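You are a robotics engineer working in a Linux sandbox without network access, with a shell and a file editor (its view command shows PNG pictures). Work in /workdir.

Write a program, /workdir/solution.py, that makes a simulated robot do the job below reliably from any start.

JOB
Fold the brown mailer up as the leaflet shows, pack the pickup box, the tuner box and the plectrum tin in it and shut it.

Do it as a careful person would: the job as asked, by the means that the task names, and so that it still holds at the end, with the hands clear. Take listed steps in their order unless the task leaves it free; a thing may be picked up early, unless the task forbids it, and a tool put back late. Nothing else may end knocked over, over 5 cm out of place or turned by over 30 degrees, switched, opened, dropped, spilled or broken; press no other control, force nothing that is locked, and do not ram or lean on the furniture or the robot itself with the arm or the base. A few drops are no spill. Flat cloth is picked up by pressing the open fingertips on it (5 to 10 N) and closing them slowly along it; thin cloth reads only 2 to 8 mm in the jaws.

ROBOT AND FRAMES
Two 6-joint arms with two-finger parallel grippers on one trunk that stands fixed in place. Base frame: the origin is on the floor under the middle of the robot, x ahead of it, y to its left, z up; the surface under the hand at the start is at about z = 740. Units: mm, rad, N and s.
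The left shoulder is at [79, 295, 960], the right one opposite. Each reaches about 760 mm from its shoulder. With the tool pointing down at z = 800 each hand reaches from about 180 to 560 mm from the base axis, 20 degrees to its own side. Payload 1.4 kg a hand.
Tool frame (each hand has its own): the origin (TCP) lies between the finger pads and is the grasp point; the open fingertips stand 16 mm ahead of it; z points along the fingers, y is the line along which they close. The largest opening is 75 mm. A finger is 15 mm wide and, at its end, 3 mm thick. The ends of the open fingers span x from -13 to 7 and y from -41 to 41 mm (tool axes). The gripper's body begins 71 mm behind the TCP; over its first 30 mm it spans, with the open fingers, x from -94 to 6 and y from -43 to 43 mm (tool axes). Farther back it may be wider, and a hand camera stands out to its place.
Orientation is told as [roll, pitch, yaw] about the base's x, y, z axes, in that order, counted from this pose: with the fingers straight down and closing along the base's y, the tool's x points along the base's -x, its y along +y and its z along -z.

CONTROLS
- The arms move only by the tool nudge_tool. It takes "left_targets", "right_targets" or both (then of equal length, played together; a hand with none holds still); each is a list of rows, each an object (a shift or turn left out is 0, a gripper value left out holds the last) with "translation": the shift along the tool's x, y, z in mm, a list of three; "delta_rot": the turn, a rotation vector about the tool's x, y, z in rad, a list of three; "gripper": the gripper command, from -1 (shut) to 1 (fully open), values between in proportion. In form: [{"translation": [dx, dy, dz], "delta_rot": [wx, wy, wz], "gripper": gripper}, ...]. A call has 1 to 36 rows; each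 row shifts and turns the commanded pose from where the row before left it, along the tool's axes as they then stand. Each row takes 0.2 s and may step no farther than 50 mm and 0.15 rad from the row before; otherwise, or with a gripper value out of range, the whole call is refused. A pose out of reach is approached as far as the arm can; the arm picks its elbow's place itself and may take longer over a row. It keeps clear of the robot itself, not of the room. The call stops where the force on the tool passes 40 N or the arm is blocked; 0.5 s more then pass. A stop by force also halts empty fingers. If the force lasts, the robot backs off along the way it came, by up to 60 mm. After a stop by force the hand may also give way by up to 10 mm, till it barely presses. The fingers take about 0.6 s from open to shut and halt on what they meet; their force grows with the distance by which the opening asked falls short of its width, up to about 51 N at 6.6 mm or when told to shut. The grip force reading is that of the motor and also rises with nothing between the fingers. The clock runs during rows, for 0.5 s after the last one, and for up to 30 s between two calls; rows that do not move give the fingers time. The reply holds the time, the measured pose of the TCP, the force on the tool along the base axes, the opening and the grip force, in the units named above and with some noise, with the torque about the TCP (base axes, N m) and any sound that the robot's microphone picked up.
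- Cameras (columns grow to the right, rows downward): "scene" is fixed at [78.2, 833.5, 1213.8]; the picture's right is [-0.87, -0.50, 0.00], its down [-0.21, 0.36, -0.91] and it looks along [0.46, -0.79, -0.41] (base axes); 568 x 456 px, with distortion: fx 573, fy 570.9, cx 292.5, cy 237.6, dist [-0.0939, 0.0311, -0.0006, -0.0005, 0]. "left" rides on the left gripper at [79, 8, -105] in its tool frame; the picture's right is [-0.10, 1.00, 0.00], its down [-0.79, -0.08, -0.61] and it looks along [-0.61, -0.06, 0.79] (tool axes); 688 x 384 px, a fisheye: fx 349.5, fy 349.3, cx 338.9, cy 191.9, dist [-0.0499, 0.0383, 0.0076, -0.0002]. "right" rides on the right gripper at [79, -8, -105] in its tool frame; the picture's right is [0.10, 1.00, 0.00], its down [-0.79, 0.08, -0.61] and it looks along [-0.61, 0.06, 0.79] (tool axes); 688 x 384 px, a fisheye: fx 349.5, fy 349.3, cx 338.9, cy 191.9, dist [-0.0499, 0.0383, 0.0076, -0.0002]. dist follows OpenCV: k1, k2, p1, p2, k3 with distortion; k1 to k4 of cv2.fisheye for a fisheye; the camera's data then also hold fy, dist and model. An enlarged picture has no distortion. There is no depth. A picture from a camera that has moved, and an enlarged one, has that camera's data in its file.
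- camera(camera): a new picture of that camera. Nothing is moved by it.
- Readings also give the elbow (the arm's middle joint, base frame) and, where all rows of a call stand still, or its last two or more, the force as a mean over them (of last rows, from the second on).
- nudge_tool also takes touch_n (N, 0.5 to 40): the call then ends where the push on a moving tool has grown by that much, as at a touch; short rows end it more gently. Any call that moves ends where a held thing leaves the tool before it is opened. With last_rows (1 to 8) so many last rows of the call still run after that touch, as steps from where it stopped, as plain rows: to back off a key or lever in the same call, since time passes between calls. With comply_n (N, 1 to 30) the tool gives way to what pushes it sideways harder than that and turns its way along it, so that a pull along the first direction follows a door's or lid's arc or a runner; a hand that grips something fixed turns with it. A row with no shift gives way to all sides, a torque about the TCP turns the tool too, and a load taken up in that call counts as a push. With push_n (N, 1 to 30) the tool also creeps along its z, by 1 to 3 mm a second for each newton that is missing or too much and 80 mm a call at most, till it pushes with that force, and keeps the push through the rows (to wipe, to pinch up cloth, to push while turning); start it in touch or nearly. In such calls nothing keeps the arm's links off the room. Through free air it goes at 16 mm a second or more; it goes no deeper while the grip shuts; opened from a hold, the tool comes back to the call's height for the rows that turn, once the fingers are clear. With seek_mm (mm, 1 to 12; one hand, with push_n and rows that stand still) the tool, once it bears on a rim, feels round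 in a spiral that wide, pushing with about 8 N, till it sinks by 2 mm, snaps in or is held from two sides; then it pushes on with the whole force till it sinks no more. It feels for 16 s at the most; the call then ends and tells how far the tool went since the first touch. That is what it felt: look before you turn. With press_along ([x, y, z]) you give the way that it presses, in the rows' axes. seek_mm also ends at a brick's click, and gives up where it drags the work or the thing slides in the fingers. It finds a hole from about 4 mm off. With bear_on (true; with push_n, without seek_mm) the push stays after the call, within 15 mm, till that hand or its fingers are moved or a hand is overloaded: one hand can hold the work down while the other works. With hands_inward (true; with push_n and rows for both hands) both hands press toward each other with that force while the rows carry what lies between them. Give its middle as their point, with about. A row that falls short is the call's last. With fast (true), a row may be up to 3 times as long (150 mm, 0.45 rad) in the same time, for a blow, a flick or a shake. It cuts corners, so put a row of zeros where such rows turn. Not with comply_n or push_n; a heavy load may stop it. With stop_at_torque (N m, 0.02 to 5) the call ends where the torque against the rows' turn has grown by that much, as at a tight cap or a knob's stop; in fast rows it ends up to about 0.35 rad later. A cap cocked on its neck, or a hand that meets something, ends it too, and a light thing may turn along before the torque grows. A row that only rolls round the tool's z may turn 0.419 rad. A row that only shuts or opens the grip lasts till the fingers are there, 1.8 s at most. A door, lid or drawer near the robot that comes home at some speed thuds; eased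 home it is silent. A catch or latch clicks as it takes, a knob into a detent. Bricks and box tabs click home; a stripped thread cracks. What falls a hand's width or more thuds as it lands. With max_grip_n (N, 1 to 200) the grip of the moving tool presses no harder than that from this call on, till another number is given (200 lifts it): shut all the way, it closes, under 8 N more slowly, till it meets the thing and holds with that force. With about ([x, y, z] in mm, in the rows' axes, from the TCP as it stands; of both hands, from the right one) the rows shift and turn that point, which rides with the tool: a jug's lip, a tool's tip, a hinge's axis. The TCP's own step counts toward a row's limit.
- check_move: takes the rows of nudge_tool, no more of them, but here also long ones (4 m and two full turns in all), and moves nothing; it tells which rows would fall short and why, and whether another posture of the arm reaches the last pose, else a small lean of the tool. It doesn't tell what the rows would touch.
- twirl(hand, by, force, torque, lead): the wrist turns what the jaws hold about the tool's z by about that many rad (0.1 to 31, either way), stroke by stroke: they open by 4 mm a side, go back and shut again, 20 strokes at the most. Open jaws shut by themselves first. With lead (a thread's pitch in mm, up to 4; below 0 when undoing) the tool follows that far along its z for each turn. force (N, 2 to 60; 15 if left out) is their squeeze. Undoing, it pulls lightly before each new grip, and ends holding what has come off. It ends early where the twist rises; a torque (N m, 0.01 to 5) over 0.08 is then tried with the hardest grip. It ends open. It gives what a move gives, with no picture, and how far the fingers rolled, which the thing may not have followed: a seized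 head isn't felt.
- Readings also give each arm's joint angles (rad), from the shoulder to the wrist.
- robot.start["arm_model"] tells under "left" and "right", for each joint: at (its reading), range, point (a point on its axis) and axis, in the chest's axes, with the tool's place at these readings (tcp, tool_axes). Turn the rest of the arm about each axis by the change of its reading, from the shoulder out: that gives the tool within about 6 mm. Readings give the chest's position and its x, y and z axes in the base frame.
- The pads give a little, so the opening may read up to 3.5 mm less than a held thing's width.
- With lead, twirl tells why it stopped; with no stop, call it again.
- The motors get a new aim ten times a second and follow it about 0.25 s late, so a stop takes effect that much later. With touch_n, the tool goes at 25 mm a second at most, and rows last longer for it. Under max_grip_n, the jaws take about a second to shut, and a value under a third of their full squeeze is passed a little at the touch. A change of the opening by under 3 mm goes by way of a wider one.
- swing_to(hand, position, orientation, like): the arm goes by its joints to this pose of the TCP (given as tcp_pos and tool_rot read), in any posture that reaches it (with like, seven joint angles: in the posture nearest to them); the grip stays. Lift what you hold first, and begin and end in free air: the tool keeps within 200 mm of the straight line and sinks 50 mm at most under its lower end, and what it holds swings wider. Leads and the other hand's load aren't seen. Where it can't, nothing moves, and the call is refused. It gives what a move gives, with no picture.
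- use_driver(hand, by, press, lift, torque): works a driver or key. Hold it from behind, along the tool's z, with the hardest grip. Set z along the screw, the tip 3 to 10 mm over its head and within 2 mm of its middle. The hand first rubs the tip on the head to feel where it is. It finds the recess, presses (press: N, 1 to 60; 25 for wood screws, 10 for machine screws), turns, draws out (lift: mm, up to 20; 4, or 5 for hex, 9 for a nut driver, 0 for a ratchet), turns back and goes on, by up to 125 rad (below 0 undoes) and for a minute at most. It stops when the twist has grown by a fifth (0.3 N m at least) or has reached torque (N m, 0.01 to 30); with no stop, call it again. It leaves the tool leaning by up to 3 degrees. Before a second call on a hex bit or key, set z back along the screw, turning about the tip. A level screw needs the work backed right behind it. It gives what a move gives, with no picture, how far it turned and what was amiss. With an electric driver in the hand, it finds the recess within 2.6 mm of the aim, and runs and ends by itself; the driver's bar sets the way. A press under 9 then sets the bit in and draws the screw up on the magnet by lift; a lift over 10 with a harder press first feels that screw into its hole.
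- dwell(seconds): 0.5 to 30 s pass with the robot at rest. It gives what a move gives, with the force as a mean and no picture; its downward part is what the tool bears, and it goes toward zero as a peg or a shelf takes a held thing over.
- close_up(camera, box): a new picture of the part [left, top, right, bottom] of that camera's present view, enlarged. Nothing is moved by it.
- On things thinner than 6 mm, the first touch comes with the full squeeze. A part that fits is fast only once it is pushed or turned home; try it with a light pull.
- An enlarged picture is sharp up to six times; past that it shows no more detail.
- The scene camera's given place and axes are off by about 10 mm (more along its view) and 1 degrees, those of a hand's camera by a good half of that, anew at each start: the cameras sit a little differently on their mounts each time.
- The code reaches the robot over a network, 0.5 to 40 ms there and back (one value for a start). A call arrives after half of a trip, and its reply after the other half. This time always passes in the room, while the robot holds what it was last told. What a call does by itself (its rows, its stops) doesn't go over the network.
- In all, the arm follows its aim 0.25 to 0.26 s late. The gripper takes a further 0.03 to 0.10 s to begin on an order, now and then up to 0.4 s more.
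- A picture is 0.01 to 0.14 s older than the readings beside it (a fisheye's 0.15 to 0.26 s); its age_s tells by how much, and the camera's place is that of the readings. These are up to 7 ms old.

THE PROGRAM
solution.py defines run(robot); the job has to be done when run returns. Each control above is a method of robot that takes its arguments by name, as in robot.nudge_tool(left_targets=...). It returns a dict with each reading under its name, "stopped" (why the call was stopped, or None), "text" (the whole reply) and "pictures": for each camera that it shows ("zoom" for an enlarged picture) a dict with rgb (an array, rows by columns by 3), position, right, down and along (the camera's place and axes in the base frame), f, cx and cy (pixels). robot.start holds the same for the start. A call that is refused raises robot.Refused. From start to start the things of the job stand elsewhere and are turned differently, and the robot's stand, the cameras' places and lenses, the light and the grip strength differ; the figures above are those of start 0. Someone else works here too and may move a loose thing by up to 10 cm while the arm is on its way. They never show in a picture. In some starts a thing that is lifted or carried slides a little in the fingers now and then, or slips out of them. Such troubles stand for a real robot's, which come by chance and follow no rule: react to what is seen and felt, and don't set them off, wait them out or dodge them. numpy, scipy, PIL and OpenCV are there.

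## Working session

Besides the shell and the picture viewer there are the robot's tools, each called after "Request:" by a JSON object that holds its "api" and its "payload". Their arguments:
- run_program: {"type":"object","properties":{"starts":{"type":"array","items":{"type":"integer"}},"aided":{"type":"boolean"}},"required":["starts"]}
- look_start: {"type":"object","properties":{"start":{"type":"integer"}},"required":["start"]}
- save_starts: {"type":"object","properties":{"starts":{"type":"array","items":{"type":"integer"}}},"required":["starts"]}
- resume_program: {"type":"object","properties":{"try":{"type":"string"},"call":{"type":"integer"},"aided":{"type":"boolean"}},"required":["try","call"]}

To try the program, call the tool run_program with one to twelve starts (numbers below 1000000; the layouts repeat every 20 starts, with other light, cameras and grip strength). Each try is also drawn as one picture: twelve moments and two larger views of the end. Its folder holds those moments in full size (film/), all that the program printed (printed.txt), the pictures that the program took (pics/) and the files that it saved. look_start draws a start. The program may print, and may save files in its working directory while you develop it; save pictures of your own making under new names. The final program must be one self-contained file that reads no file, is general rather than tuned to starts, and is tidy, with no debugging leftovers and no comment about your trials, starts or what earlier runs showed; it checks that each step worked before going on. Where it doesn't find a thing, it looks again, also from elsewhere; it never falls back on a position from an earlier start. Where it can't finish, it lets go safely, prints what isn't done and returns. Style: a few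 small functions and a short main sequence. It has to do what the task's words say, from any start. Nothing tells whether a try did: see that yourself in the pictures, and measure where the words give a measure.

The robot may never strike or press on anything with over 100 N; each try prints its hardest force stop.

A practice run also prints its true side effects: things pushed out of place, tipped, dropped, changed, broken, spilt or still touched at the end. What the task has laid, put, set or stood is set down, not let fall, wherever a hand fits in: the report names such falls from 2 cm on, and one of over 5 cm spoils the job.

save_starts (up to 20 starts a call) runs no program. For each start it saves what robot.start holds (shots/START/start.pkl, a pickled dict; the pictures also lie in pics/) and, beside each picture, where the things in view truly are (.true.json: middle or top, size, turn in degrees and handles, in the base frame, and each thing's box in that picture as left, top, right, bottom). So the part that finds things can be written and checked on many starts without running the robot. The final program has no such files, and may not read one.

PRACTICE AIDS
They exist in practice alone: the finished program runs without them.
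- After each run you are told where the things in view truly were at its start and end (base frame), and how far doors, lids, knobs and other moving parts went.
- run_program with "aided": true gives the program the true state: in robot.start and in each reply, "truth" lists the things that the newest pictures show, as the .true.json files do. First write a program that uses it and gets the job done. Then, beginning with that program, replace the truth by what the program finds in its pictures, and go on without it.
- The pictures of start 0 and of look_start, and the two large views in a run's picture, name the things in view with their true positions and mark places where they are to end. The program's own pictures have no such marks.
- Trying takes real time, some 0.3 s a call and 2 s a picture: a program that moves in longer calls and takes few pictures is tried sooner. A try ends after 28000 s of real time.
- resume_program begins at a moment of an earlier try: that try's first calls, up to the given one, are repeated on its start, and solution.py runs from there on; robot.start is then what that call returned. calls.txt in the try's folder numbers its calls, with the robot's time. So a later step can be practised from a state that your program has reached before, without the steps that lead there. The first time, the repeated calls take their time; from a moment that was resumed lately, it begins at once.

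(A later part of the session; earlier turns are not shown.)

```bash
cd /workdir; cat src/a_*.py src/b_*.py src/c_model.py
```

```text
"""Fold a roll-end mailer, pack three things in it and shut it.

Lengths are in mm and angles in degrees, but for the joints (rad).
Box axes: u toward the lid, v to the left, w up, from the table under the middle of the floor.
"""
import re
from contextlib import suppress

import cv2
import numpy as np
from scipy.ndimage import distance_transform_edt
from scipy.optimize import least_squares
from scipy.spatial.transform import Rotation

TABLE, CARD = 740.0, 3.0
LEFT, RIGHT = 1, -1
NAME = {LEFT: 'left', RIGHT: 'right'}
TIP, PALM = np.array([0, 0, 16.0]), np.array([5, 0, -65.0])


class Failed(Exception):
    """A step could not be done."""


# ---------------------------------------------------------------- geometry

def vec(*values):
    return np.array(values, float)


def unit(v):
    return np.asarray(v, float) / np.linalg.norm(v)


def rotation(rotvec):
    return cv2.Rodrigues(np.asarray(rotvec, float))[0]


def rotvec(R):
    return Rotation.from_matrix(R).as_rotvec()


def turn(axis, degrees):
    return rotation(unit(axis) * np.radians(degrees))


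def frame(R=np.eye(3), p=(0, 0, 0)):
    T = np.eye(4)
    T[:3, :3], T[:3, 3] = R, p
    return T


def offset(x):
    """The small move with shift x[:3] and rotation vector x[3:]."""
    return frame(rotation(x[3:6]), x[:3])


def hinge(point, axis, degrees):
    R = turn(axis, degrees)
    return frame(R, point - R @ point)


def apply(T, points):
    return np.asarray(points, float) @ T[:3, :3].T + T[:3, 3]


def inverse(T):
    return frame(T[:3, :3].T, -T[:3, :3].T @ T[:3, 3])


def on_table(x, y, yaw):
    return frame(turn((0, 0, 1), yaw), (x, y, TABLE))


def pointing(fingers, camera):
    """Tool axes with the fingers along the first direction and the camera toward the second."""
    z = unit(fingers)
    x = unit(camera - z * np.dot(camera, z))
    return np.stack([x, np.cross(z, x), z], 1)


def tool(place, R, point=TIP):
    """The tool pose that brings a point of the tool to a place."""
    return frame(R, place - R @ point)


def backed(pose, distance):
    return pose @ frame(p=(0, 0, -distance))


def blend(A, B, share):
    R = A[:3, :3] @ rotation(share * rotvec(A[:3, :3].T @ B[:3, :3]))
    return frame(R, A[:3, 3] + share * (B[:3, 3] - A[:3, 3]))


def gap(A, B):
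    """Distance and angle (rad) between two poses."""
    return np.linalg.norm(A[:3, 3] - B[:3, 3]), np.linalg.norm(rotvec(A[:3, :3].T @ B[:3, :3]))


def cos(degrees):
    return np.cos(np.radians(degrees))


def sin(degrees):
    return np.sin(np.radians(degrees))


# ---------------------------------------------------------------- arms

def hand_shape(opening):
    """Points on the two fingers, the gripper's body and its camera, in the tool's axes."""
    slices = ((16, -8, 2), (0, -20, 6.5), (-20, -35, 12), (-40, -55, 19), (-58, -97, 24))
    finger = vec(*[(x, opening / 2 + y, z) for z, back, thick in slices for x in (4, back / 2, back) for y in (0, thick)])
    body = vec(*[(x, y, z) for x in (4, -46, -97) for y in (-43, 0, 43) for z in (-71, -90)])
    return finger, finger * (1, -1, 1), body, vec((100, 25, -105), (100, -25, -105), (-76, 0, -200))


class Arm:
    """One arm: its model, its errors (joint offsets, base, camera mount) and its present aim."""
    JOINTS = [0, 1, 3, 4, 5, 6]
    STIFFNESS = vec(80, 80, 80, 10, 10, 10) * 1000
    SPREAD = np.r_[[.012] * 3, [.04] * 3, [10] * 3, [.005] * 3, [5] * 3, [.009] * 3]

    def __init__(self, side, start):
        self.side, self.name = side, NAME[side]
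        model, chest = start['arm_model'][self.name], vec(*start['chest position'])
        self.at, limits, points, axes = (np.array(model[k])[self.JOINTS] for k in ('at', 'range', 'point', 'axis'))
        self.range = (limits + [.045, -.045]).T
        self.range[0, 2] = .45
        self.points, self.axes = points + chest, axes / np.linalg.norm(axes, axis=1)[:, None]
        self.home = frame(Rotation.from_matrix(np.array(model['tool_axes']).T).as_matrix(), model['tcp'] + chest)
        self.errors = np.zeros(18)
        self.read(start)
        self.opening = self.width
        self.relax()
        self.start_afresh()

    def relax(self):
        """Aim at where the arm is, with no push."""
        self.aim, self.push, self.bearing, self.contact = self.joints, np.zeros(3), False, TIP

    def start_afresh(self):
        """Count the next rows from where the arm is."""
        self.sent = np.r_[self.joints, self.opening]

    def chain(self, joints):
        """The tool pose as the robot reckons it, and the joints' points and axes."""
        R, t, points, axes = np.eye(3), np.zeros(3), [], []
        for point, axis, angle in zip(self.points, self.axes, joints - self.at):
            points.append(R @ point + t)
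            axes.append(R @ axis)
            R = R @ rotation(axis * angle)
            t = points[-1] - R @ point
        return frame(R, t) @ self.home, np.array(points), np.array(axes)

    def solve(self, T, joints, limits=(-np.inf, np.inf)):
        """The joint angles near the given ones for a reckoned pose, and the miss that is left."""
        for _ in range(40):
            now, points, axes = self.chain(joints)
            miss = np.r_[T[:3, 3] - now[:3, 3], 150 * rotvec(T[:3, :3] @ now[:3, :3].T)]
            J = np.vstack([np.cross(axes, now[:3, 3] - points).T, 150 * axes.T])
            wanted = joints + 1e-6 * np.sign(J.T @ miss)
            J *= np.clip(wanted, *limits) == wanted
            step = np.linalg.solve(J.T @ J + (4 + np.linalg.norm(miss) * 20) * np.eye(6), J.T @ miss)
            if abs(step).max() < 3e-5:
                break
            joints = np.clip(joints + step * min(1, .4 / abs(step).max()), *limits)
        return joints, np.linalg.norm(miss)

    def base(self, errors):
        shoulder = frame(p=self.points[0])
        return shoulder @ offset(errors[6:12]) @ inverse(shoulder)

    def true_pose(self, joints, errors=None):
        errors = self.errors if errors is None else errors
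        return self.base(errors) @ self.chain(joints + errors[:6])[0]

    def true_camera(self, joints, given, errors=None):
        errors = self.errors if errors is None else errors
        mount = frame(p=(79, 0, -105))
        in_tool = mount @ offset(errors[12:]) @ inverse(mount) @ inverse(self.chain(joints)[0]) @ given
        return self.true_pose(joints, errors) @ in_tool

    def joints_for(self, T, near=None):
        near = self.aim if near is None else near
        joints, miss = self.solve(inverse(self.base(self.errors)) @ T, near + self.errors[:6], self.range + self.errors[:6])
        return joints - self.errors[:6], miss

    def reaches(self, *poses):
        joints = self.at
        for T in poses:
            joints, miss = self.joints_for(T, joints)
            if miss > 1:
                return False
        return True

    def read(self, reply):
        R = Rotation.from_euler('xyz', reply[self.name + '_tool_rot']).as_matrix() * [-1, 1, -1]
        rough = np.array(reply[self.name + '_joint angles'])[self.JOINTS]
        self.joints = self.solve(frame(R, reply[self.name + '_tcp_pos']), rough)[0]
        self.width = reply[self.name + '_grip_width']
        self.force = vec(*reply[self.name + '_ft_force'])

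    @property
    def pose(self):
        return self.true_pose(self.joints)

    @property
    def goal(self):
        return self.true_pose(self.aim)

    def leg(self, waypoint):
        """Pose, force and opening before and after a waypoint."""
        before = [self.goal, self.push, self.opening]
        after = list(before)
        for part in waypoint if isinstance(waypoint, tuple) else (waypoint,):
            after[2 - np.ndim(part)] = part
        return before, after

    def head_for(self, T, push, opening):
        """Aim at a true pose; gives the joints and the opening to ask for, so that the fingertips push with a force there."""
        self.aim, miss = self.joints_for(T)
        if miss > 2: far(self.name, T[:3, 3], miss, self.aim)
        if miss > 30 and not S.get('fake'):
            raise Failed(f'the {self.name} hand cannot reach {T[:3, 3].round()}')
        self.push, self.opening = push, opening
        pose, points, axes = self.chain(self.aim)
        levers = np.cross(axes, apply(pose, self.contact) - points)
        give = levers @ push / self.STIFFNESS
        give /= max(1, np.linalg.norm(give @ levers) / 138, abs(give[1]) / .14)
        return np.r_[np.clip(self.aim + give, *self.range), opening]

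    def row(self, target):
        step = inverse(self.chain(self.sent[:6])[0]) @ self.chain(target[:6])[0]
        self.sent = target
        return {'translation': step[:3, 3].tolist(), 'delta_rot': rotvec(step[:3, :3]).tolist(),
                'gripper': float(np.clip(target[6] / 37.5 - 1, -1, 1))}

    def fall_short(self, start, end, miss):
        """Note where the command stands after a row that missed its end by a distance and an angle."""
        length = gap(self.chain(start[:6])[0], self.chain(end[:6])[0])
        self.sent = end + (start - end) * min(1, np.sum(miss * vec(1, 100)) / (length @ vec(1, 100) + 1e-6))


class Rig:
    """Both arms and the cameras, in true coordinates."""

    def __init__(self, robot):
        self.robot = robot
        self.arms = {side: Arm(side, robot.start) for side in NAME}
        self.reply, self.clicks = robot.start, 0

    def __getitem__(self, side):
        return self.arms[side]

    def take(self, reply):
        self.reply = reply
        self.clicks += 'click' in reply['text']
        for arm in self.arms.values():
            arm.read(reply)

    def move(self, paths, step=40, rest=0, free=False, **options):
        """Play paths {side: [waypoint, ...]} together.

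        A waypoint is a pose, an opening, a force to push with, or a tuple of these; what it leaves out stays.
        """
        plan = []
        for k in range(max(map(len, paths.values()))):
            legs = {self[side]: self[side].leg(path[k] if k < len(path) else ()) for side, path in paths.items()}
            count = max(self.steps(a[0], b[0], step, np.linalg.norm(a[1] - b[1]) * 2) for a, b in legs.values())
            for share in np.arange(1, count + 1) / count:
                plan.append({arm: arm.head_for(blend(a[0], b[0], share), *(x + share * (y - x) for x, y in zip(a[1:], b[1:])))
                             for arm, (a, b) in legs.items()})
        done = self.play(plan + plan[-1:] * (rest + free), **options)
        for side in paths if free else ():
            self[side].start_afresh()
        return done

    def play(self, plan, **options):
        """Send a plan, a list of {arm: joints and opening}; False if a pose was out of reach."""
        for arm in plan[0]:
            arm.bearing = options.get('bear_on', False)
        loose = [arm for arm in self.arms.values() if not arm.bearing]
        pressing, shortfalls = {arm: arm.sent for arm in loose if arm.push.any()}, 0
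        while plan and shortfalls < 4:
            plan, before = self.in_rows(plan), {arm: arm.sent for arm in plan[0]}
            rows = {arm.name + '_targets': [arm.row(entry[arm]) for entry in plan[:36]] for arm in plan[0]}
            try:
                self.take(self.robot.nudge_tool(**rows, **options))
            except self.robot.Refused as refusal:
                for arm in before:
                    arm.sent = before[arm]
                raise Failed(str(refusal)) from refusal
            stop = self.reply['stopped']
            short = re.findall(r'(\w+) hand out of reach.*?row (\d+).*?short by ([\d.]+) mm and ([\d.]+)', self.reply['text'])
            if stop and 'left the tool' in stop:
                for arm in loose:
                    arm.start_afresh()
                first = {**pressing, **{arm: arm.sent for arm in plan[0]}}
                plan = self.in_rows([first], 12) + [{**first, **entry} for entry in plan[int(re.search(r'row (\d+)', stop)[1]):] or plan[-1:]]
            elif stop:
                for arm in self.arms.values():
                    arm.relax()
                    arm.start_afresh()
                raise Failed(stop)
            elif short:
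                row, misses = int(short[0][1]), {name: vec(*miss) for name, _, *miss in short}
                for arm in plan[0]:
                    arm.fall_short([before, *plan][row - 1][arm], plan[row - 1][arm], misses.get(arm.name, 0))
                plan, shortfalls = plan[row:], shortfalls + 1
                note('   short', row, short, len(plan))
            else:
                if 'out of reach' in self.reply['text']: note('   UNPARSED', self.reply['text'][:400])
                plan = plan[36:]
        return not shortfalls

    def in_rows(self, plan, step=44):
        """The plan with no step longer than a row may be."""
        rows = [{arm: arm.sent for arm in plan[0]}]
        for entry in plan:
            before = rows[-1]
            count = max(self.steps(arm.chain(before[arm][:6])[0], arm.chain(entry[arm][:6])[0], step) for arm in entry)
            rows += [{arm: before[arm] + (entry[arm] - before[arm]) * k / count for arm in entry} for k in range(1, count + 1)]
        return rows[1:]

    @staticmethod
    def steps(A, B, step, more=0):
        distance, angle = gap(A, B)
        return max(1, int(np.ceil(max((distance + more) / step, angle * 320 / min(step * 2.5, max(step, 40))))))

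    def go(self, side, *path, **options):
        return self.move({side: path}, **options)

    def look(self, side):
        """A picture from a hand's camera, once the arm has stopped swinging."""
        self.take(self.robot.dwell(seconds=.7))
        return View(self.robot.camera(camera=NAME[side])['pictures'][NAME[side]], self[side])




# ---------------------------------------------------------------- the mailer

def mirrored(half):
    return half + [(u, -v) for u, v in half[::-1]]


def mailer_panels():
    """Each panel of the flat blank: what it hangs on, a point of its crease, the way it runs from there, and its outline."""
    ear = [(54.5, 84.5), (54.5, 128), (58.5, 132), (101, 132), (115.5, 109), (117, 84.5)]
    panels = {'floor': (None, None, None, mirrored([(-51.5, 88), (51.5, 88)])),
              'front': ('floor', (-51.5, 0), (-1, 0), mirrored([(-119, 85), (-51.5, 85)])),
              'back': ('floor', (51.5, 0), (1, 0), mirrored([(51.5, 85), (119.3, 85)])),
              'lid': ('back', (119.3, 0), (1, 0), mirrored([(119.3, 77.1), (218.9, 77.1)])),
              'flap': ('lid', (218.9, 0), (1, 0), mirrored([(218.9, 72.3), (263, 72.3), (275, 66), (280.5, 55)]))}
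    halves = {'front ear': ('front', 84.5, [(-u, v) for u, v in ear]), 'back ear': ('back', 84.5, ear),
              'outer': ('floor', 88, [(-52.5, 88), (-52.5, 156), (52.5, 156), (52.5, 88)]),
              'top': ('{} outer', 156, [(-50, 156), (-50, 163), (50, 163), (50, 156)]),
              'inner': ('{} top', 163, [(-48.3, 163), (-45.5, 229), (45.5, 229), (48.3, 163)]),
              'wing': ('lid', 77.1, [(122, 77.1), (127.5, 97), (140.5, 115), (163, 135.5), (191, 135.5), (211, 77.1)])}
    for side, name in NAME.items():
        for part, (parent, v, outline) in halves.items():
            panels[f'{name} {part}'] = parent.format(name), (0, side * v), (0, side), [(u, side * v) for u, v in outline]
    return panels


PANELS = mailer_panels()
PARENTS = [list(PANELS).index(parent or 'floor') for parent, *_ in PANELS.values()]


def folded(angles):
    """For each row of the panels' angles, the moves that take the panels from the flat blank to their places."""
    moves = np.tile(np.eye(4, dtype='f4'), (*angles.shape, 1, 1))
    for k, (parent, point, way, _) in enumerate(PANELS.values()):
        if parent:
            R = Rotation.from_rotvec(np.outer(angles[:, k], (way[1], -way[0], 0)), degrees=True).as_matrix()
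            moves[:, k, :3, :3], moves[:, k, :3, 3] = R, (np.eye(3) - R) @ (*point, CARD / 2)
            moves[:, k] = moves[:, PARENTS[k]] @ moves[:, k]
    return moves
```

```bash
cd /workdir; cat src/e_fold.py
```

```text
# ---------------------------------------------------------------- folding

DOWN, FREE = vec(0, 0, -1), np.zeros(3)


def leaning(side, inward=0, ahead=0, camera=(-1, 0, 0)):
    """Tool axes (box axes) for a hand on one side, its fingers slanting inward and toward the lid."""
    return pointing(vec(np.tan(np.radians(ahead)), -side * np.tan(np.radians(inward)), -1), vec(*camera) * (1, side, 1))


def lowest_tip(R, opening):
    """The corner of the fingertips that is nearest to the table."""
    corners = vec(*[(x, y * (opening / 2 + 2), 16) for x in (-7, 3) for y in (-1, 1)])
    heights = corners @ R[2]
    return corners[heights < heights.min() + .5].mean(0)


def lowest_pad(R, opening):
    """The lowest point of the edge that ends the lower finger's pad."""
    corners = vec(*[(x, y * opening / 2, 16) for x in (-7, 3) for y in (-1, 1)])
    heights = corners @ R[2]
    return corners[heights < heights.min() + .5].mean(0)


class Crease:
    """A hinge in the box's axes: its middle, the way that its panel runs when unfolded, and the way that it rises."""

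    def __init__(self, middle, flat, rising=(0, 0, 1)):
        self.middle, self.flat, self.rising = vec(*middle), vec(*flat), vec(*rising)

    def along(self, angle):
        return self.flat * cos(angle) + self.rising * sin(angle)

    def at(self, angle, reach, v=0, behind=CARD / 2):
        """A point on the panel's outer face, shifted by v to the left."""
        return self.middle + reach * self.along(angle) - behind * self.along(angle + 90) + (0, v, 0)

    def force(self, angle, onward):
        return onward * self.along(angle + 90)

    def turned(self, box, angle):
        """The move of the room that turns the panel by an angle."""
        return box @ hinge(self.middle, np.cross(self.flat, self.rising), angle) @ inverse(box)


FRONT, BACK = Crease((-51.5, 0, 1.5), (-1, 0, 0)), Crease((51.5, 0, 1.5), (1, 0, 0))


class Hand:
    """A hand that works on the box with one point of its fingers, in the box's axes."""

    def __init__(self, rig, side, box, R, point=TIP):
        self.rig, self.side, self.box, self.R, self.point = rig, side, box, R, vec(*point)

    def at(self, place, force=FREE, R=None):
        return self.box @ tool(vec(*place), self.R if R is None else R, self.point), self.box[:3, :3] @ force

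    def go(self, *path, **options):
        return self.rig.go(self.side, *path, **options)

    @property
    def place(self):
        return apply(inverse(self.box) @ self.rig[self.side].pose, self.point)


def hold_down(rig, side, box, place, inward=25, ahead=0, opening=0, force=21, brace=FREE, entry=None):
    """Press the fingertips on the card, so that the other hand can work on it; gives the way out again.

    With an entry the hand comes down at that u, leaning away from the lid, whose top edge its wrist would meet.
    """
    R = leaning(side, inward, ahead, (0, 1, 0))
    tilted, over = (R, place) if entry is None else (leaning(side, inward, 16, (0, 1, 0)), (entry, place[1]))
    hand = Hand(rig, side, box, R, lowest_tip(R, opening))
    way = [(*hand.at((*over, 105), R=tilted), 0), (*hand.at((*over, 16), R=tilted), 0), (*hand.at((*place, 13)), opening)]
    hand.go(*way)
    hand.go(hand.at((*place, CARD - 1)), force * DOWN, force * DOWN + brace, step=10, tag='hold')
    return side, way[::-1]


def let_up(rig, hold):
    side, way = hold
    rig.go(side, FREE, step=12)
    rig.go(side, way[0], step=12)
    rig.go(side, *way[1:])


def carry(rig, side, moves, **options):
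    """Take the hand through moves of the room, each counted from where the hand is now."""
    start = rig[side].goal
    return rig.go(side, *[move @ start for move in moves], **options)


def stand_by(rig, side, box):
    """Bring a working hand out to the side of the box."""
    rig.go(side, box @ tool(vec(-45, side * 195, 130), leaning(side, 25, 10)), free=True)


def set_crease(rig):
    """A crease that is kept bent for a while springs back less."""
    rig.take(rig.robot.dwell(seconds=25))


def pinch_panel(rig, side, box, u, root, length, top, ahead=0):
    """Take hold of a flat panel's outer edge: one fingertip pushes against the edge and rises, lets go and slides under."""
    inward, edge = vec(0, -side, 0), vec(u, side * (root + length), 0)
    crease = Crease((u, side * root, CARD / 2), -inward)
    for lean, margin in ((45, 6), (50, 9), (42, 9), (48, 12)):
        R, start = leaning(side, lean, ahead), edge - margin * inward
        hand = Hand(rig, side, box, R, lowest_pad(R, 24))
        hand.go((*hand.at(start + (0, 0, 50)), 24), hand.at(start + (0, 0, 10)))
        hand.go(hand.at(start), 5 * DOWN, step=8)
        hand.go(2 * DOWN, hand.at(edge, 2 * DOWN + 3 * inward), hand.at(edge, 3 * DOWN + 8 * inward), step=1.5, tag='in')
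        hand.go(*[hand.at(crease.at(angle, length, behind=0), np.interp(angle, (30, 60), (8, 4)) * inward)
                  for angle in np.linspace(0, top, 5)], step=6, tag='pried')
        hand.go(FREE, hand.at(crease.at(top, length + 15, side * top * .6)), hand.at(start + (0, 0, 6)), step=15, tag='let')
        hand.go(hand.at(edge + 20 * inward + (0, 0, 6)), hand.at(crease.at(45, length - 20)), step=8)
        hand.point = TIP
        hand.go((*hand.at(crease.at(45, length - 20, behind=0), R=leaning(side, 45, ahead)), 0), step=3, rest=2, tag='pinch')
        if rig[side].width > 1:
            return
    raise Failed('a flat panel could not be lifted')


def grip_edge(hand, place, opening=60, distance=105):
    """Slip the open fingers over an edge and shut them."""
    pose = hand.at(place)[0]
    hand.go((backed(pose, distance), opening), pose, step=30, free=True)
    hand.go(20, 0, rest=2, tag='gripped')
    if hand.rig[hand.side].width < 1:
        raise Failed('the card is not in the fingers')


def wing_slant(rig, side, box):
    """How far the fingers must slant ahead to reach the edge of a flat wing."""
    def reached(ahead):
        return rig[side].reaches(*[box @ tool(vec(182, side * v, w), leaning(side, 45, ahead)) for v, w in ((150, 55), (150, 0), (104, 24))])
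    return next(filter(reached, (0, 8, 16)), 24)


def pry_side(rig, box):
    """The side whose wing is better within reach."""
    return min(NAME, key=lambda side: 5 * wing_slant(rig, side, box) + apply(box, (177, side * 135, 0))[0])


def start_walls(rig, side, box):
    """With a wing in the hand, bend the front and the back wall so far that a finger fits under each."""
    holder = hold_down(rig, -side, box, (-72, -side * 40), ahead=-10, opening=20, force=18)
    carry(rig, side, [FRONT.turned(box, -angle) for angle in (10, 20, 30, 40, 28, 16)], step=20, tag='front')
    let_up(rig, holder)
    carry(rig, side, [FRONT.turned(box, angle) for angle in (8, 16)], step=20)
    holder = hold_down(rig, -side, box, (-25, -side * 30), opening=20)
    carry(rig, side, [BACK.turned(box, angle) for angle in (15, 30, 45, 58, 70)], step=20, tag='back')
    set_crease(rig)
    carry(rig, side, [BACK.turned(box, angle) for angle in (-14, -28)], step=20, tag='eased')
    let_up(rig, holder)


def fold_back(rig, side, box, angles):
    """Push the back wall far over with the fingers' straight edge, so that it springs back to upright."""
    def at(angle, reach, v, force=0):
        return hand.at(BACK.at(angle, reach, side * v), BACK.force(angle, force))

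    hand, start = Hand(rig, side, box, leaning(side, 45), (4, 0, 16)), min(angles['back'] - 7, 55)
    hand.go((*at(start + 8, 110, 185), 0), at(start, 105, 160), at(start + 1, 105, 110), step=25, tag='under')
    stages = ((40, 105, 90, .5), (54, 100, 72, 1), (66, 88, 66, 1.3), (80, 68, 66, 2), (95, 60, 66, 2.5), (110, 61, 66, 3.5))
    hand.go(*[at(*stage) for stage in stages if stage[0] > start + 3], step=12, tag='b110')
    reach = 62
    for angle, force in ((123, 3.5), (134, 4), (149, 14)):
        reach += np.clip(62 - np.linalg.norm((hand.place - BACK.middle)[::2]), -8, 8)
        hand.go(at(angle, reach, 66, force), step=10, rest=1, tag=f'b{angle}' if angle < 140 else 'back')
    set_crease(rig)
    hand.go(*[at(angle, 55, 66) for angle in (136, 113, 90, 68)], hand.at(BACK.at(66, 55, side * 190) + (0, 0, 50)), step=20, tag='off')


def fold_front(rig, side, box):
    """Hook a finger under the front wall's edge and push the wall far over."""
    R = leaning(side, 30, 20, (0, 1, 0))
    hand = Hand(rig, side, box, R)

    def at(angle, reach, opening, v, force=FREE):
        hand.point = lowest_pad(R, opening)
        return *hand.at(FRONT.at(angle, reach, side * v), force), opening

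    hand.go((*hand.at((-100, side * 110, 110)), 60), at(30, 85, 60, 24), at(4, 76, 60, 24))
    hand.go(at(4, 63, 60, 24, vec(4, 0, 0)), at(12, 61, 60, 24, vec(5, 0, 1)), at(25, 58, 55, 24, vec(5, 0, 1)),
            at(45, 55, 45, 30, vec(4, 0, 1)), step=8, tag='a45')
    hand.go(*[at(angle, 53, 24, v, FRONT.force(angle, force)) for angle, v, force in ((70, 48, 2.5), (95, 64, 2.5), (120, 70, 3), (143, 70, 6))],
            step=12, rest=3, tag='front')
    set_crease(rig)
    hand.go(at(135, 55, 24, 70), at(110, 58, 30, 70), at(90, 60, 30, 70), at(78, 62, 30, 70), at(78, 110, 30, 70), step=20, tag='off')


def hold_wall(rig, side, box, angles):
    """Grip the front wall, stand it upright and press the box down by it; gives the way out again."""
    hand, u = Hand(rig, side, box, leaning(side, 42, 0, (0, 1, 0))), FRONT.at(angles['front'], 50)[0] + 3
    hand.go((*hand.at((u, side * 80, 115)), 56), hand.at((u, side * 40, 44)), step=30)
    hand.go((*hand.at((-56, side * 40, 44)), 24), (*hand.at((-51.5, side * 40, 44)), 0), step=6, rest=2, tag='grip')
    if rig[side].width < 1:
        raise Failed('the front wall is not in the fingers')
    hand.go(22 * DOWN, step=10, tag='hold')
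    return side, [(*hand.at((-54, side * 40, 44)), 36), hand.at((-56, side * 80, 115))]


def ear_hand(rig, side, box, wall):
    return Hand(rig, side, box, leaning(side, 33, 12, (-.25, -1, 0)) if wall is FRONT else leaning(side, 35, 0, (-.1, -1, 0)))


def fold_ear(rig, side, box, wall, lean=66):
    """Push an ear round till it points into the box. The wall gives way to the push, first inward, then outward."""
    def ear(tilt):
        return Crease(wall.at(tilt, 32, side * 85, 0), (0, side, 0), wall.along(tilt + 90))

    hand, flat = ear_hand(rig, side, box, wall), ear(min(lean, 66))
    hand.go((*hand.at(flat.at(0, 85, behind=22) + (0, 0, 50)), 0), hand.at(flat.at(0, 60, behind=22) + (0, 0, 15)),
            hand.at(flat.at(0, 33, behind=20) + (0, 0, 8)), step=30)
    stages = ((10, 84, 1), (40, 86, 1.5), (70, 85, 1.7), (100, 78, 2), (125, 70, 2.5), (142, 64, 3.5))
    hand.go(*[hand.at(ear(tilt).at(angle, 33, behind=4), ear(tilt).force(angle, force)) for angle, tilt, force in stages], step=10, rest=2, tag='ear')
    set_crease(rig)
    hand.go(*[hand.at(ear(tilt).at(angle, 34, behind=4)) for angle, tilt in ((130, 66), (100, 70), (75, 70), (60, 70))],
            hand.at(ear(70).at(55, 34, side * 60, 4) + (0, 0, 30)), step=20, tag='off')


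def fold_side(rig, side, box, angles):
    """Raise a side against the ears and roll its inner wall over them. A side that is already curled is taken between open fingers."""
    outer, inner = Crease((-26, side * 88, 1.5), (0, side, 0)), Crease((0, side * 85, 71), (0, 0, 1), (0, -side, 0))
    rise, curl = angles[NAME[side] + ' outer'], angles[NAME[side] + ' top'] + angles[NAME[side] + ' inner']
    if rise + curl < 30:
        pinch_panel(rig, side, box, -26, 135, 94, 60)
        carry(rig, side, [outer.turned(box, angle) for angle in (15, 30, 45)], step=20, tag='carried')
        rig.go(side, 30, backed(rig[side].goal, 45), step=15, tag='released')
    opening, under = (74, outer.at(np.clip(rise - 8, 7, 15), 62)) if curl > 60 else (0, outer.at(15, 100))
    hand = Hand(rig, side, box, leaning(side, 45), (0, side * opening / 2, 16))
    hand.go((*hand.at(outer.at(45, 185)), opening), hand.at(outer.at(15, 160)), hand.at(under), step=25, tag='under')
    hand.go(*[hand.at(outer.at(angle, 60, behind=4), outer.force(angle, force), leaning(side, inward, ahead))
              for angle, force, inward, ahead in ((40, 1.5, 45, 10), (60, 1.5, 45, 20), (75, 2, 40, 28), (90, 3, 40, 28))], step=12, tag='s90')

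    def at(angle, reach, opening, force, inward=0, onward=1):
        hand.R = leaning(side, inward, 33 + 13 * onward)
        hand.point = vec(-2, -side * opening / 2, 16)
        return *hand.at(inner.at(angle, reach, behind=5) + (30 * onward - 3, 0, 0), inner.force(angle, force)), opening

    if curl > 60:
        stages = ((90, 36, 50, 2, 18), (110, 40, 48, 2, 16), (130, 44, 42, 2, 7))
    else:
        stages = ((0, 48, 0, 1.5, 35, 0), (30, 48, 30, 1.5, 24, .5), (60, 48, 70, 2, 18), (90, 48, 74, 2, 18), (110, 48, 66, 2, 16), (130, 48, 50, 2, 7))
    hand.go(*[at(*stage) for stage in stages[:-2]], step=10, tag='half'); ang(rig, side, 'half')
    hand.go(*[at(*stage) for stage in stages[-2:]], at(148, 51, 37, 1), at(157, 52, 29, 0), step=10, tag='rolled'); ang(rig, side, 'rolled')
    lock_side(rig, side, box)


def lock_side(rig, side, box):
    """Squeeze the double wall shut with the fingertips, low down, and press its top with the palm till the tab clicks."""
    hand, arm, clicks = Hand(rig, side, box, leaning(side, 0, 46)), rig[side], rig.clicks
    low = hand.at((28, side * 84.5, 24))[0]
    for lift in (0, 3, 6):
        hand.go((*hand.at((28, side * 77, 21), lift * DOWN), 27), step=6, tag='down'); ang(rig, side, 'down')
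        hand.go((low, -lift * DOWN, 9.3), step=2, rest=2, tag='low'); ang(rig, side, 'low')
        if arm.width < 13:
            break
    if arm.width > 22:
        raise Failed('the double wall is not between the fingers')
    for force in (25, 30):
        with suppress(Failed):
            arm.contact = PALM
            hand.go((low, 12 * DOWN, 9.3), step=4, tag='body'); ang(rig, side, 'body')
            hand.go((), rest=12, push_n=force, press_along=(-arm.pose[2, :3]).tolist(), tag='push')
        ang(rig, side, 'pushed')
        if rig.clicks > clicks:
            break
    hand.go((FREE, 13), step=10); ang(rig, side, 'open')
    arm.contact = TIP
    hand.go((*hand.at((25, side * 84.5, 60)), 30), hand.at((15, side * 84.5, 125)), step=15, free=True, tag='off'); ang(rig, side, 'off')


def flatten_wing(rig, side, box, angles):
    """Squeeze a wing flat with the lid, and stand the back wall upright by it."""
    def at(angle, out, behind):
        R = turn((0, 1, 0), angle - 90).T @ leaning(side, 45, 0, (0, -1, 0))
        return hand.at(BACK.at(angle, 112 + out, side * (70 + out), behind), R=R)

    hand, start = Hand(rig, side, box, None), np.clip(angles['back'] + 5, 65, 85)
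    behind = 112 * sin(start - angles['back']) - 55 * sin(angles['lid']) - 29 * sin(angles[NAME[side] + ' wing']) - 6
    hand.go((*at(start, 75, behind), 75), at(start, 0, behind), step=30, tag='around')
    hand.go((*at(88, 0, 0), 20), (*at(92, 0, 0), 0), step=8, rest=2, tag='flat')
    rig.take(rig.robot.dwell(seconds=15))
    hand.go((*at(86, 0, 0), 40), at(86, 75, 0), step=20, tag='off')
```

```bash
cd /workdir; cat src/h_handling.py src/f_things.py
```

```text
# ---------------------------------------------------------------- moving the things

WORK_X = 382


class Bench:
    """What is known of the table: the room on it, the things' frames, and the mailer's frame and angles."""

    def __init__(self, rig, box):
        self.box, self.angles, self.things, self.hold = box, dict.fromkeys(PANELS, 0), {}, None
        views = []
        for x, y, ahead in ((300, 120, -8), (420, 120, 15), (420, 230, 15), (330, 230, 0)):
            rig.move({side: [(frame(leaning(side, 0, ahead), (x, side * y, 965)), 75)] for side in NAME})
            views += [rig.look(side) for side in NAME]
        for name in THINGS:
            share, T = max((sight_thing(view, name) for view in views), key=lambda sight: sight[0])
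            self.things[name] = T if share > .55 else search_thing(rig, name, 0)
        self.room = Room(views, box, self.things)
        self.lane = self.room.lane()
        self.station = on_table(WORK_X, self.lane, 0)

    def look(self, rig, *sides, aims=()):
        """Find the mailer's place and angles anew with the given hands, or both; from elsewhere if need be."""
        sides = sides or NAME
        for back, out, up, inward in ((85, 170, 170, 30), (85, 135, 215, 20), (45, 215, 195, 38)):
            place = np.maximum(self.box[:3, 3] + (-back, 0, up), (285, -np.inf, 0))
            ahead = 4 + min(0, self.box[0, 3] - back - 285) / 4
            rig.move({side: [tool(place + (0, side * out, 0), leaning(side, inward, ahead)), 75] for side in sides}, free=True, rest=1)
            seen = sight_mailer(rig, [rig.look(side) for side in sides], self.box, self.angles, dict(aims))
            if seen:
                self.box, self.angles = seen
                return
        raise Failed('the mailer is not to be seen')

    def confirm(self, rig, side):
        """Look with the free hand whether the mailer is still where the other hand has gone for it."""
        before = self.box
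        self.look(rig, side)
        if np.greater(gap(before, self.box), (25, .2)).any():
            raise Failed('the mailer is no longer where it was')

    def crowding(self, name, points):
        """How deep points of a hand would be in what stands around a thing."""
        height = np.clip(2 * (15 - self.room.at(points)), -100, 120)
        for other, T in self.things.items():
            if other != name:
                height = np.maximum(height, 30 - 3 * outside(T, THINGS[other], points))
        if self.angles['back'] > 45:
            height = np.maximum(height, 250 - 10 * outside(self.box @ frame(p=(10, 0, 0)), (140, 270), points))
        return np.clip(height + TABLE - points[:, 2], 0, 40).max()


def drag(rig, bench, side, target):
    """Slide the mailer to a place by the panel that a hand holds."""
    for pulls_left in (3, 2, 1, 0):
        bench.look(rig, -side)
        if rig[side].width < 1:
            raise Failed('the card has left the fingers')
        if not pulls_left or np.less(gap(bench.box, target), (9, .06)).all():
            return
        carry(rig, side, [blend(bench.box, target, share) @ inverse(bench.box) for share in (.25, .5, .75, 1)], step=12, tag='dragged')
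        bench.box = target


def flatter_wing(bench):
    """The side at which the lid is better gripped; the left, if both will do."""
    return LEFT if bench.angles['left wing'] < max(45, bench.angles['right wing']) else RIGHT


def restation(rig, bench, aside=0):
    """Bring a mailer that has strayed back to its station, or so far to the left of it, by its raised lid."""
    side, target = flatter_wing(bench), bench.station @ frame(p=(0, aside, 0))
    if np.greater(gap(bench.box, target), (22, .17)).any():
        hold_lid(rig, side, bench.box, bench.angles)
        drag(rig, bench, side, target)
        rig.go(side, 44, backed(rig[side].goal, 105), step=25)
        bench.look(rig)


def give_room(rig, bench, name):
    """Have the mailer at its station, or farther off where its wing would keep a hand from a thing."""
    u, v, _ = apply(inverse(bench.station), bench.things[name][:3, 3])
    restation(rig, bench, -np.sign(v) * np.clip(np.interp(u, (115, 260), (205, 160)) - abs(v), 0, 90))


def search_thing(rig, name, lane):
    """Look for a thing from one place after another."""
    for x, y, ahead in ((330, 240, 0), (420, 250, 15), (300, 240, -10), (330, 330, 0), (430, 330, 20)):
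        rig.move({side: [(frame(leaning(side, 5, ahead), (x, lane + side * y, 965)), 75)] for side in NAME})
        share, T = max((sight_thing(rig.look(side), name) for side in NAME), key=lambda sight: sight[0])
        if share > .55:
            return T
    raise Failed(f'the {name} is not to be seen')


def spun(T, degrees):
    return T @ frame(turn((0, 0, 1), degrees))


class Grasp:
    """A hold on a thing: across its width, or after an odd number of quarter turns its length, with the fingers slanting."""

    def __init__(self, name, side, quarters, askew, slant):
        self.name, self.side, self.quarters, self.askew, self.slant = name, side, quarters, askew, slant
        self.width = THINGS[name][1 - quarters % 2]
        self.opening = min(75, self.width + 22 + abs(askew) / 2)
        self.packs = quarters % 2 == 0 and 10 < slant < 35
        R = leaning(side, 0, slant)
        self.hold = frame(R, (*-(R @ (-5, 0, 10))[:2], 3.5 - (R @ lowest_tip(R, 0))[2]))

    def pose(self, T, askew=0):
        return spun(T, 90 * self.quarters + askew) @ self.hold

    def cost(self, bench, T, askew=0):
        pose = self.pose(T, askew)
        return (bench.crowding(self.name, apply(pose, np.vstack(hand_shape(self.opening)))) + abs(self.slant - 12) / 8 + abs(askew) / 3
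                + 3 * pose[0, 0] + 2 * (self.quarters % 2) + 8 * (self.side * (T[1, 3] - bench.box[1, 3]) < 0))

    def is_kept(self, rig):
        return rig[self.side].opening == 0 and abs(rig[self.side].width - self.width) < 7

    def in_reach(self, rig, T, askew=0):
        pose = self.pose(T, askew)
        return rig[self.side].reaches(backed(pose, 90), frame(p=(0, 0, 35)) @ pose, frame(p=(6, 0, 0)) @ pose)


def grasps(rig, bench, name, penalty):
    """The holds on a thing that are in reach, best first."""
    T = bench.things[name]
    holds = [Grasp(name, side, quarters, askew, slant) for side in NAME for quarters in range(4) for askew in (0, -18, 18)
             for slant in (0, 12, 22, 32, 42) if THINGS[name][1 - quarters % 2] + abs(askew) < 66]
    holds.sort(key=lambda hold: hold.cost(bench, T, hold.askew) + penalty * (not hold.packs))
    return (hold for hold in holds if hold.in_reach(rig, T, hold.askew))


def keep_out(bench, wing=None):
    """Distance of each cell from where the mailer and the hands will come low over the table."""
    work, outline = bench.station, [(u, v, 0) for u, v in mirrored(OUTLINE)]
    zones = [apply(work, corners((length, 2 * v, 0))[[0, 2, 6, 4]] + (u, 0, 0)) for u, length, v in ((-15, 100, 290), (5, 220, 190), (75, 350, 160))]
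    if wing:
        zones += [apply(blend(bench.box, flat_station(bench), share), outline) for share in np.linspace(0, 1, 6)]
        zones += [apply(bench.box, corners((90, 100, 0))[[0, 2, 6, 4]] + (195, wing * 130, 0))]
        zones += [apply(work, corners((190, 458, 0))[[0, 2, 6, 4]] - (40, 0, 0))]
    mask = np.ones(Room.CELLS.shape[:2], 'u1')
    for zone in zones:
        cv2.fillPoly(mask, [np.round((zone - Room.CELLS[0, 0])[:, 1::-1] / 5).astype('i4')], 0)
    return 5 * (distance_transform_edt(mask) - distance_transform_edt(1 - mask))


def flat_station(bench):
    """Where the blank is laid square to the robot: no nearer to the leaflet than need be."""
    return on_table(np.clip(bench.box[0, 3], 300, 345), bench.lane, 0)


def footprint(name, T):
    size = THINGS[name]
    return apply(T, grid(np.linspace(-.5, .5, 5) * size[0], np.linspace(-.5, .5, 3) * size[1], 0).reshape(-1, 3))


def free_spot(rig, bench, hold, spare):
    """A place out of the way at which a held thing can be put down, and later be taken for packing."""
    name, here = hold.name, bench.things[hold.name]

    def merit(T):
        points = footprint(name, T)
        gaps = [outside(other, THINGS[key], points).min() - 14 for key, other in bench.things.items() if key != name]
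        margin = min(bench.room.at(points).min() - 20, bench.room.at(points, spare).min(), *gaps)
        return min(margin, 20) - np.linalg.norm(T[:2, 3] - here[:2, 3]) / 50 - 3 * abs(T[1, 0])

    spots = [on_table(x, bench.lane + hold.side * v, yaw) for x in range(290, 640, 10) for v in range(150, 420, 10) for yaw in (0, 45, 90, 135)]
    spots = [spun(T, half) for T in sorted(spots, key=merit, reverse=True)[:250] for half in (0, 180)]
    spots.sort(key=lambda T: hold.cost(bench, T) / 2 - merit(T))
    for T in spots:
        if hold.in_reach(rig, T) and any(Grasp(name, hold.side, q, 0, slant).in_reach(rig, T) for q in (0, 2) for slant in (12, 25)):
            return T
    raise Failed(f'there is no room to put the {name} aside')


def beside(bench, side, R=None):
    """A pose beside the mailer, at which a hand may turn freely."""
    return frame(leaning(side) if R is None else R, (335, bench.lane + side * 260, TABLE + 135))


def still_there(rig, bench, side, name):
    """Look at a thing from nearby and note its place; False if that is not where it was."""
    before = bench.things[name]
    share, T = sight_thing(rig.look(side), name)
    note('   sight', name, share * 100., flat_place(T) if share else '', truthing(name))
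    if share < .55:
        T = search_thing(rig, name, bench.lane)
    T = bench.things[name] = min((T, spun(T, 180)), key=lambda T: gap(T, before)[1])
    return share >= .55 and np.less(gap(T, before), (12, .2)).all()


def pick(rig, bench, name, penalty):
    """Take a thing up; gives the hold. One that will not do for packing counts as worse by the penalty."""
    for looks in (2, 2, 2, 1, 1, 0):
        if bench.angles['back'] > 45:
            give_room(rig, bench, name)
        hold = next(grasps(rig, bench, name, penalty), None)
        if hold is None:
            raise Failed(f'the {name} is out of reach')
        side, pose = hold.side, hold.pose(bench.things[name], hold.askew)
        note('pick', name, side, hold.quarters, hold.askew, hold.slant, hold.cost(bench, bench.things[name], hold.askew))
        rig.move({side: [(beside(bench, side), hold.opening), beside(bench, side, pose[:3, :3])], -side: [parked(-side)]})
        for count, distance in enumerate((90, 45)):
            rig.go(side, backed(hold.pose(bench.things[name], hold.askew), distance), free=True)
            if count < looks and not still_there(rig, bench, side, name):
                break
        else:
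            T = bench.things[name]
            rig.go(side, hold.pose(T, hold.askew), step=10)
            rig.go(side, 0, rest=2, tag='grasped')
            hold.hold[::2, 3] = (inverse(spun(T, 90 * hold.quarters + hold.askew)) @ rig[side].pose)[::2, 3]
            if hold.is_kept(rig):
                bench.hold = hold
                carry(rig, side, [frame(p=(0, 0, 38))], step=15, tag='lifted')
                if hold.is_kept(rig):
                    return hold
        rig.go(side, hold.opening, backed(pose, 90), beside(bench, side, pose[:3, :3]))
    raise Failed(f'the {name} could not be taken up')


def lower(rig, hold, pose):
    """Lower a held thing till it bears; False if something is in the way."""
    rig.go(hold.side, pose, 3 * DOWN, step=6, tag='set')
    return rig[hold.side].pose[2, 3] < pose[2, 3] + 7


def release(rig, hold):
    rig.go(hold.side, FREE, hold.width + 9, rest=2)
    rig.go(hold.side, backed(rig[hold.side].goal, 30), step=10, tag='left')


def put_aside(rig, bench, hold, spare):
    side, lift = hold.side, frame(p=(0, 0, 38))
    for _ in range(4):
        spot = free_spot(rig, bench, hold, spare)
        pose = hold.pose(spot)
        halfway = on_table(*np.mean([flat_place(T @ inverse(hold.hold)) for T in (rig[side].goal, pose)], 0)) @ hold.hold
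        rig.go(side, lift @ halfway, lift @ pose, step=25, free=True, tag='aside')
        if not hold.is_kept(rig) or lower(rig, hold, pose):
            break
        rig.go(side, (lift @ pose, FREE), step=15)
        spare = np.minimum(spare, outside(spot, THINGS[hold.name], Room.CELLS) - 25)
    release(rig, hold)
    bench.things[hold.name] = spot
    rig.go(side, (backed(pose, 90), 75))
    still_there(rig, bench, side, hold.name)
    rig.go(side, beside(bench, side, pose[:3, :3]), beside(bench, side))


def put_in(rig, bench, hold, level):
    """Bring a thing into the mailer from the front and set it down at a level; True if it is then seen there."""
    def at(u, v, w, ahead):
        R = turn((0, 1, 0), -ahead) @ turn((0, 0, 1), -90 * side)
        return bench.box @ tool(vec(u, side * v, w), R, vec(0, 0, THINGS[hold.name][2] / 2)) @ hold.hold

    side, here = hold.side, rig[hold.side].goal
    way = [beside(bench, side), at(-35, 190, 110, 15), at(-25, 70, 105, 20), at(0, 0, 95, 20)]
    rig.go(side, backed(here, 50), beside(bench, side, here[:3, :3]), *way, step=30, free=True, tag='over')
    bench.confirm(rig, -side)
    if hold.is_kept(rig):
        rig.go(side, at(10, 0, max(50, level + 25), 16), step=10, free=True, tag='in')
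        lower(rig, hold, at(13, 0, level + 10, 12))
        release(rig, hold)
        rig.go(side, at(8, 0, level + 55, 16), step=15)
    rig.go(side, way[-1], (at(-20, 10, 125, 20), 75), step=25)
    share, T = sight_thing(rig.look(side), hold.name, level)
    note('   packed', hold.name, share * 100., flat_place(inverse(bench.box) @ T) if share else '', truthing(hold.name))
    rig.go(side, *way[-2::-1])
    return share > .3 and outside(bench.box, (70, 110), T[:3, 3]) == 0


# ---------------------------------------------------------------- the things

THINGS = {'pickup box': (90, 44, 18), 'tuner box': (64, 46, 17), 'plectrum tin': (59, 39, 16)}


def coloured(view, name):
    """Where a picture surely shows a thing's colour (blue, yellow, red), and how far each pixel leans toward it."""
    w, r = view.tints()
    sure, like = {'pickup box': ((w < -.75) & (r < -.34), -w / .6),
                  'tuner box': ((w - 2 * r > .35) & (w > .3), (w - 2 * r - .02) / .6),
                  'plectrum tin': ((r > .3) & (r > 1.2 * w + .1), (r - .5 * w - .02) / .28)}[name]
    return cv2.morphologyEx(sure.astype('u1'), cv2.MORPH_CLOSE, np.ones((9, 9))), np.clip(like, 0, 1).astype('f4')


def corners(size):
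    return vec(*[(a / 2, b / 2, c) for a in (-1, 1) for b in (-1, 1) for c in (0, 1)]) * size


def sight_thing(view, name, level=0):
    """Fit a thing's outline to each patch of its colour; gives the best as (the share of the outline seen, frame)."""
    size, eye, top, best = THINGS[name], view.pose[:3, 3], TABLE + level + THINGS[name][2], (0, None)
    sure, like = coloured(view, name)

    def on_top(points):
        return eye + (points - eye) * ((top - eye[2]) / (points[:, 2:] - eye[2]))

    def outline(x):
        shape = on_top(apply(on_table(*x), corners(size)) + (0, 0, level))
        ring = cv2.convexHull(shape[:, :2].astype('f4'), clockwise=True)[:, 0]
        return spread(zip(ring, np.roll(ring, -1, 0)), 4, top)

    def search(middle):
        cells, found = np.arange(-120, 121, 2), []
        plan = cv2.GaussianBlur(np.nan_to_num(view.sample(like, grid(cells + middle[0], cells + middle[1], top))).clip(0, .6), (0, 0), .8)
        for yaw in range(0, 180, 6):
            points, normals = outline((*middle, yaw))
            inner, outer = (np.clip(np.round((points[:, :2] - middle + normals[:, :2] * d) / 2).astype(int) + 42, 0, 84) for d in (-3, 3))
            score = sum(plan[i:i + 37, j:j + 37] - plan[k:k + 37, l:l + 37] for (i, j), (k, l) in zip(inner, outer)) / len(points)
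            found.append((score.max(), *middle + 2 * vec(*np.unravel_index(score.argmax(), score.shape)) - 36, yaw))
        return max(found)[1:]

    for contour in cv2.findContours(sure, cv2.RETR_EXTERNAL, cv2.CHAIN_APPROX_SIMPLE)[0]:
        rays = view.rays(contour[:, 0])
        if cv2.contourArea(contour) < 150 or rays[:, 2].max() > -.15:
            continue
        middle, extent, _ = cv2.minAreaRect(on_top(eye + rays)[:, :2].astype('f4'))
        if not .5 < max(extent) / size[0] < 2.5:
            continue
        x = search(vec(*middle))
        for reach in (5, 4, 3):
            points, normals = outline(x)
            strips = points[:, None] + normals[:, None] * np.arange(-reach - 3, reach + 3.1, .5)[:, None]
            shifts, good = peaks(-np.lib.stride_tricks.sliding_window_view(view.sample(like, strips), 13, 1) @ STEP_FILTER, .13)
            if good.sum() < 12:
                break
            moves = np.c_[normals[:, :2], np.radians(np.cross(points - (*x[:2], 0), normals)[:, 2])][good]
            fit = least_squares(lambda step: moves @ step - (shifts / 2 - reach)[good], np.zeros(3), loss='cauchy', ftol=1e-3)
            x = x + fit.x
        else:
            best = max(best, ((abs(fit.fun) < 2).sum() / len(points), on_table(*x) @ frame(p=(0, 0, level))), key=lambda b: b[0])
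    return best


def outside(T, size, points):
    """How far points are from a thing, seen from above."""
    return np.linalg.norm(np.maximum(abs(apply(inverse(T), points)[..., :2]) - vec(*size[:2]) / 2, 0), axis=-1)


class Room:
    """The table: how much room each cell has before something that is neither wood nor card nor one of the things."""
    CELLS = grid(np.arange(100, 900, 5), np.arange(-700, 700, 5), TABLE)

    def __init__(self, views, box, things):
        votes = np.zeros(self.CELLS.shape[:2])
        for view in views:
            w, r = view.tints()
            brown = np.where((abs(w - .15) < .25) & (abs(r - .45 * w) < .1), 1, -1.5).astype('f4') * view.clear()
            for name, T in things.items():
                cv2.fillConvexPoly(brown, cv2.convexHull(view.pixels(apply(T, corners(THINGS[name]) * 1.15)).astype('i4')), .1)
            steep = (view.pose[2, 3] - TABLE) / np.linalg.norm(self.CELLS - view.pose[:3, 3], axis=2)
            votes += np.nan_to_num(view.sample(brown, self.CELLS)) * steep ** 3
        for name, T in things.items():
            votes[outside(T, THINGS[name], self.CELLS) < 13] = 1
        labels = cv2.connectedComponents(cv2.morphologyEx((votes > 0).astype('u1'), cv2.MORPH_OPEN, np.ones((13, 13))))[1]
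        free = labels == self.at(box[:3, 3], labels)
        self.room = 5 * (distance_transform_edt(free) - distance_transform_edt(~free))

    def at(self, points, values=None):
        index = np.clip(np.round((points - self.CELLS[0, 0])[..., :2] / 5).astype(int), 0, np.subtract(self.CELLS.shape[:2], 1))
        return (self.room if values is None else values)[index[..., 0], index[..., 1]]

    def lane(self):
        """The y at which to fold: near the robot's middle, with room for a hand at either end of the blank."""
        ys = np.arange(-90, 91, 5)
        ends = grid(np.arange(310, 430, 10), np.r_[-345:-239:15, 240:291:25], TABLE)
        return max(ys, key=lambda y: np.minimum([self.at(ends + (0, y - more, 0)).min() for more in (0, 30)], 5) @ (1, .4) - .2 * abs(y - 20))
```

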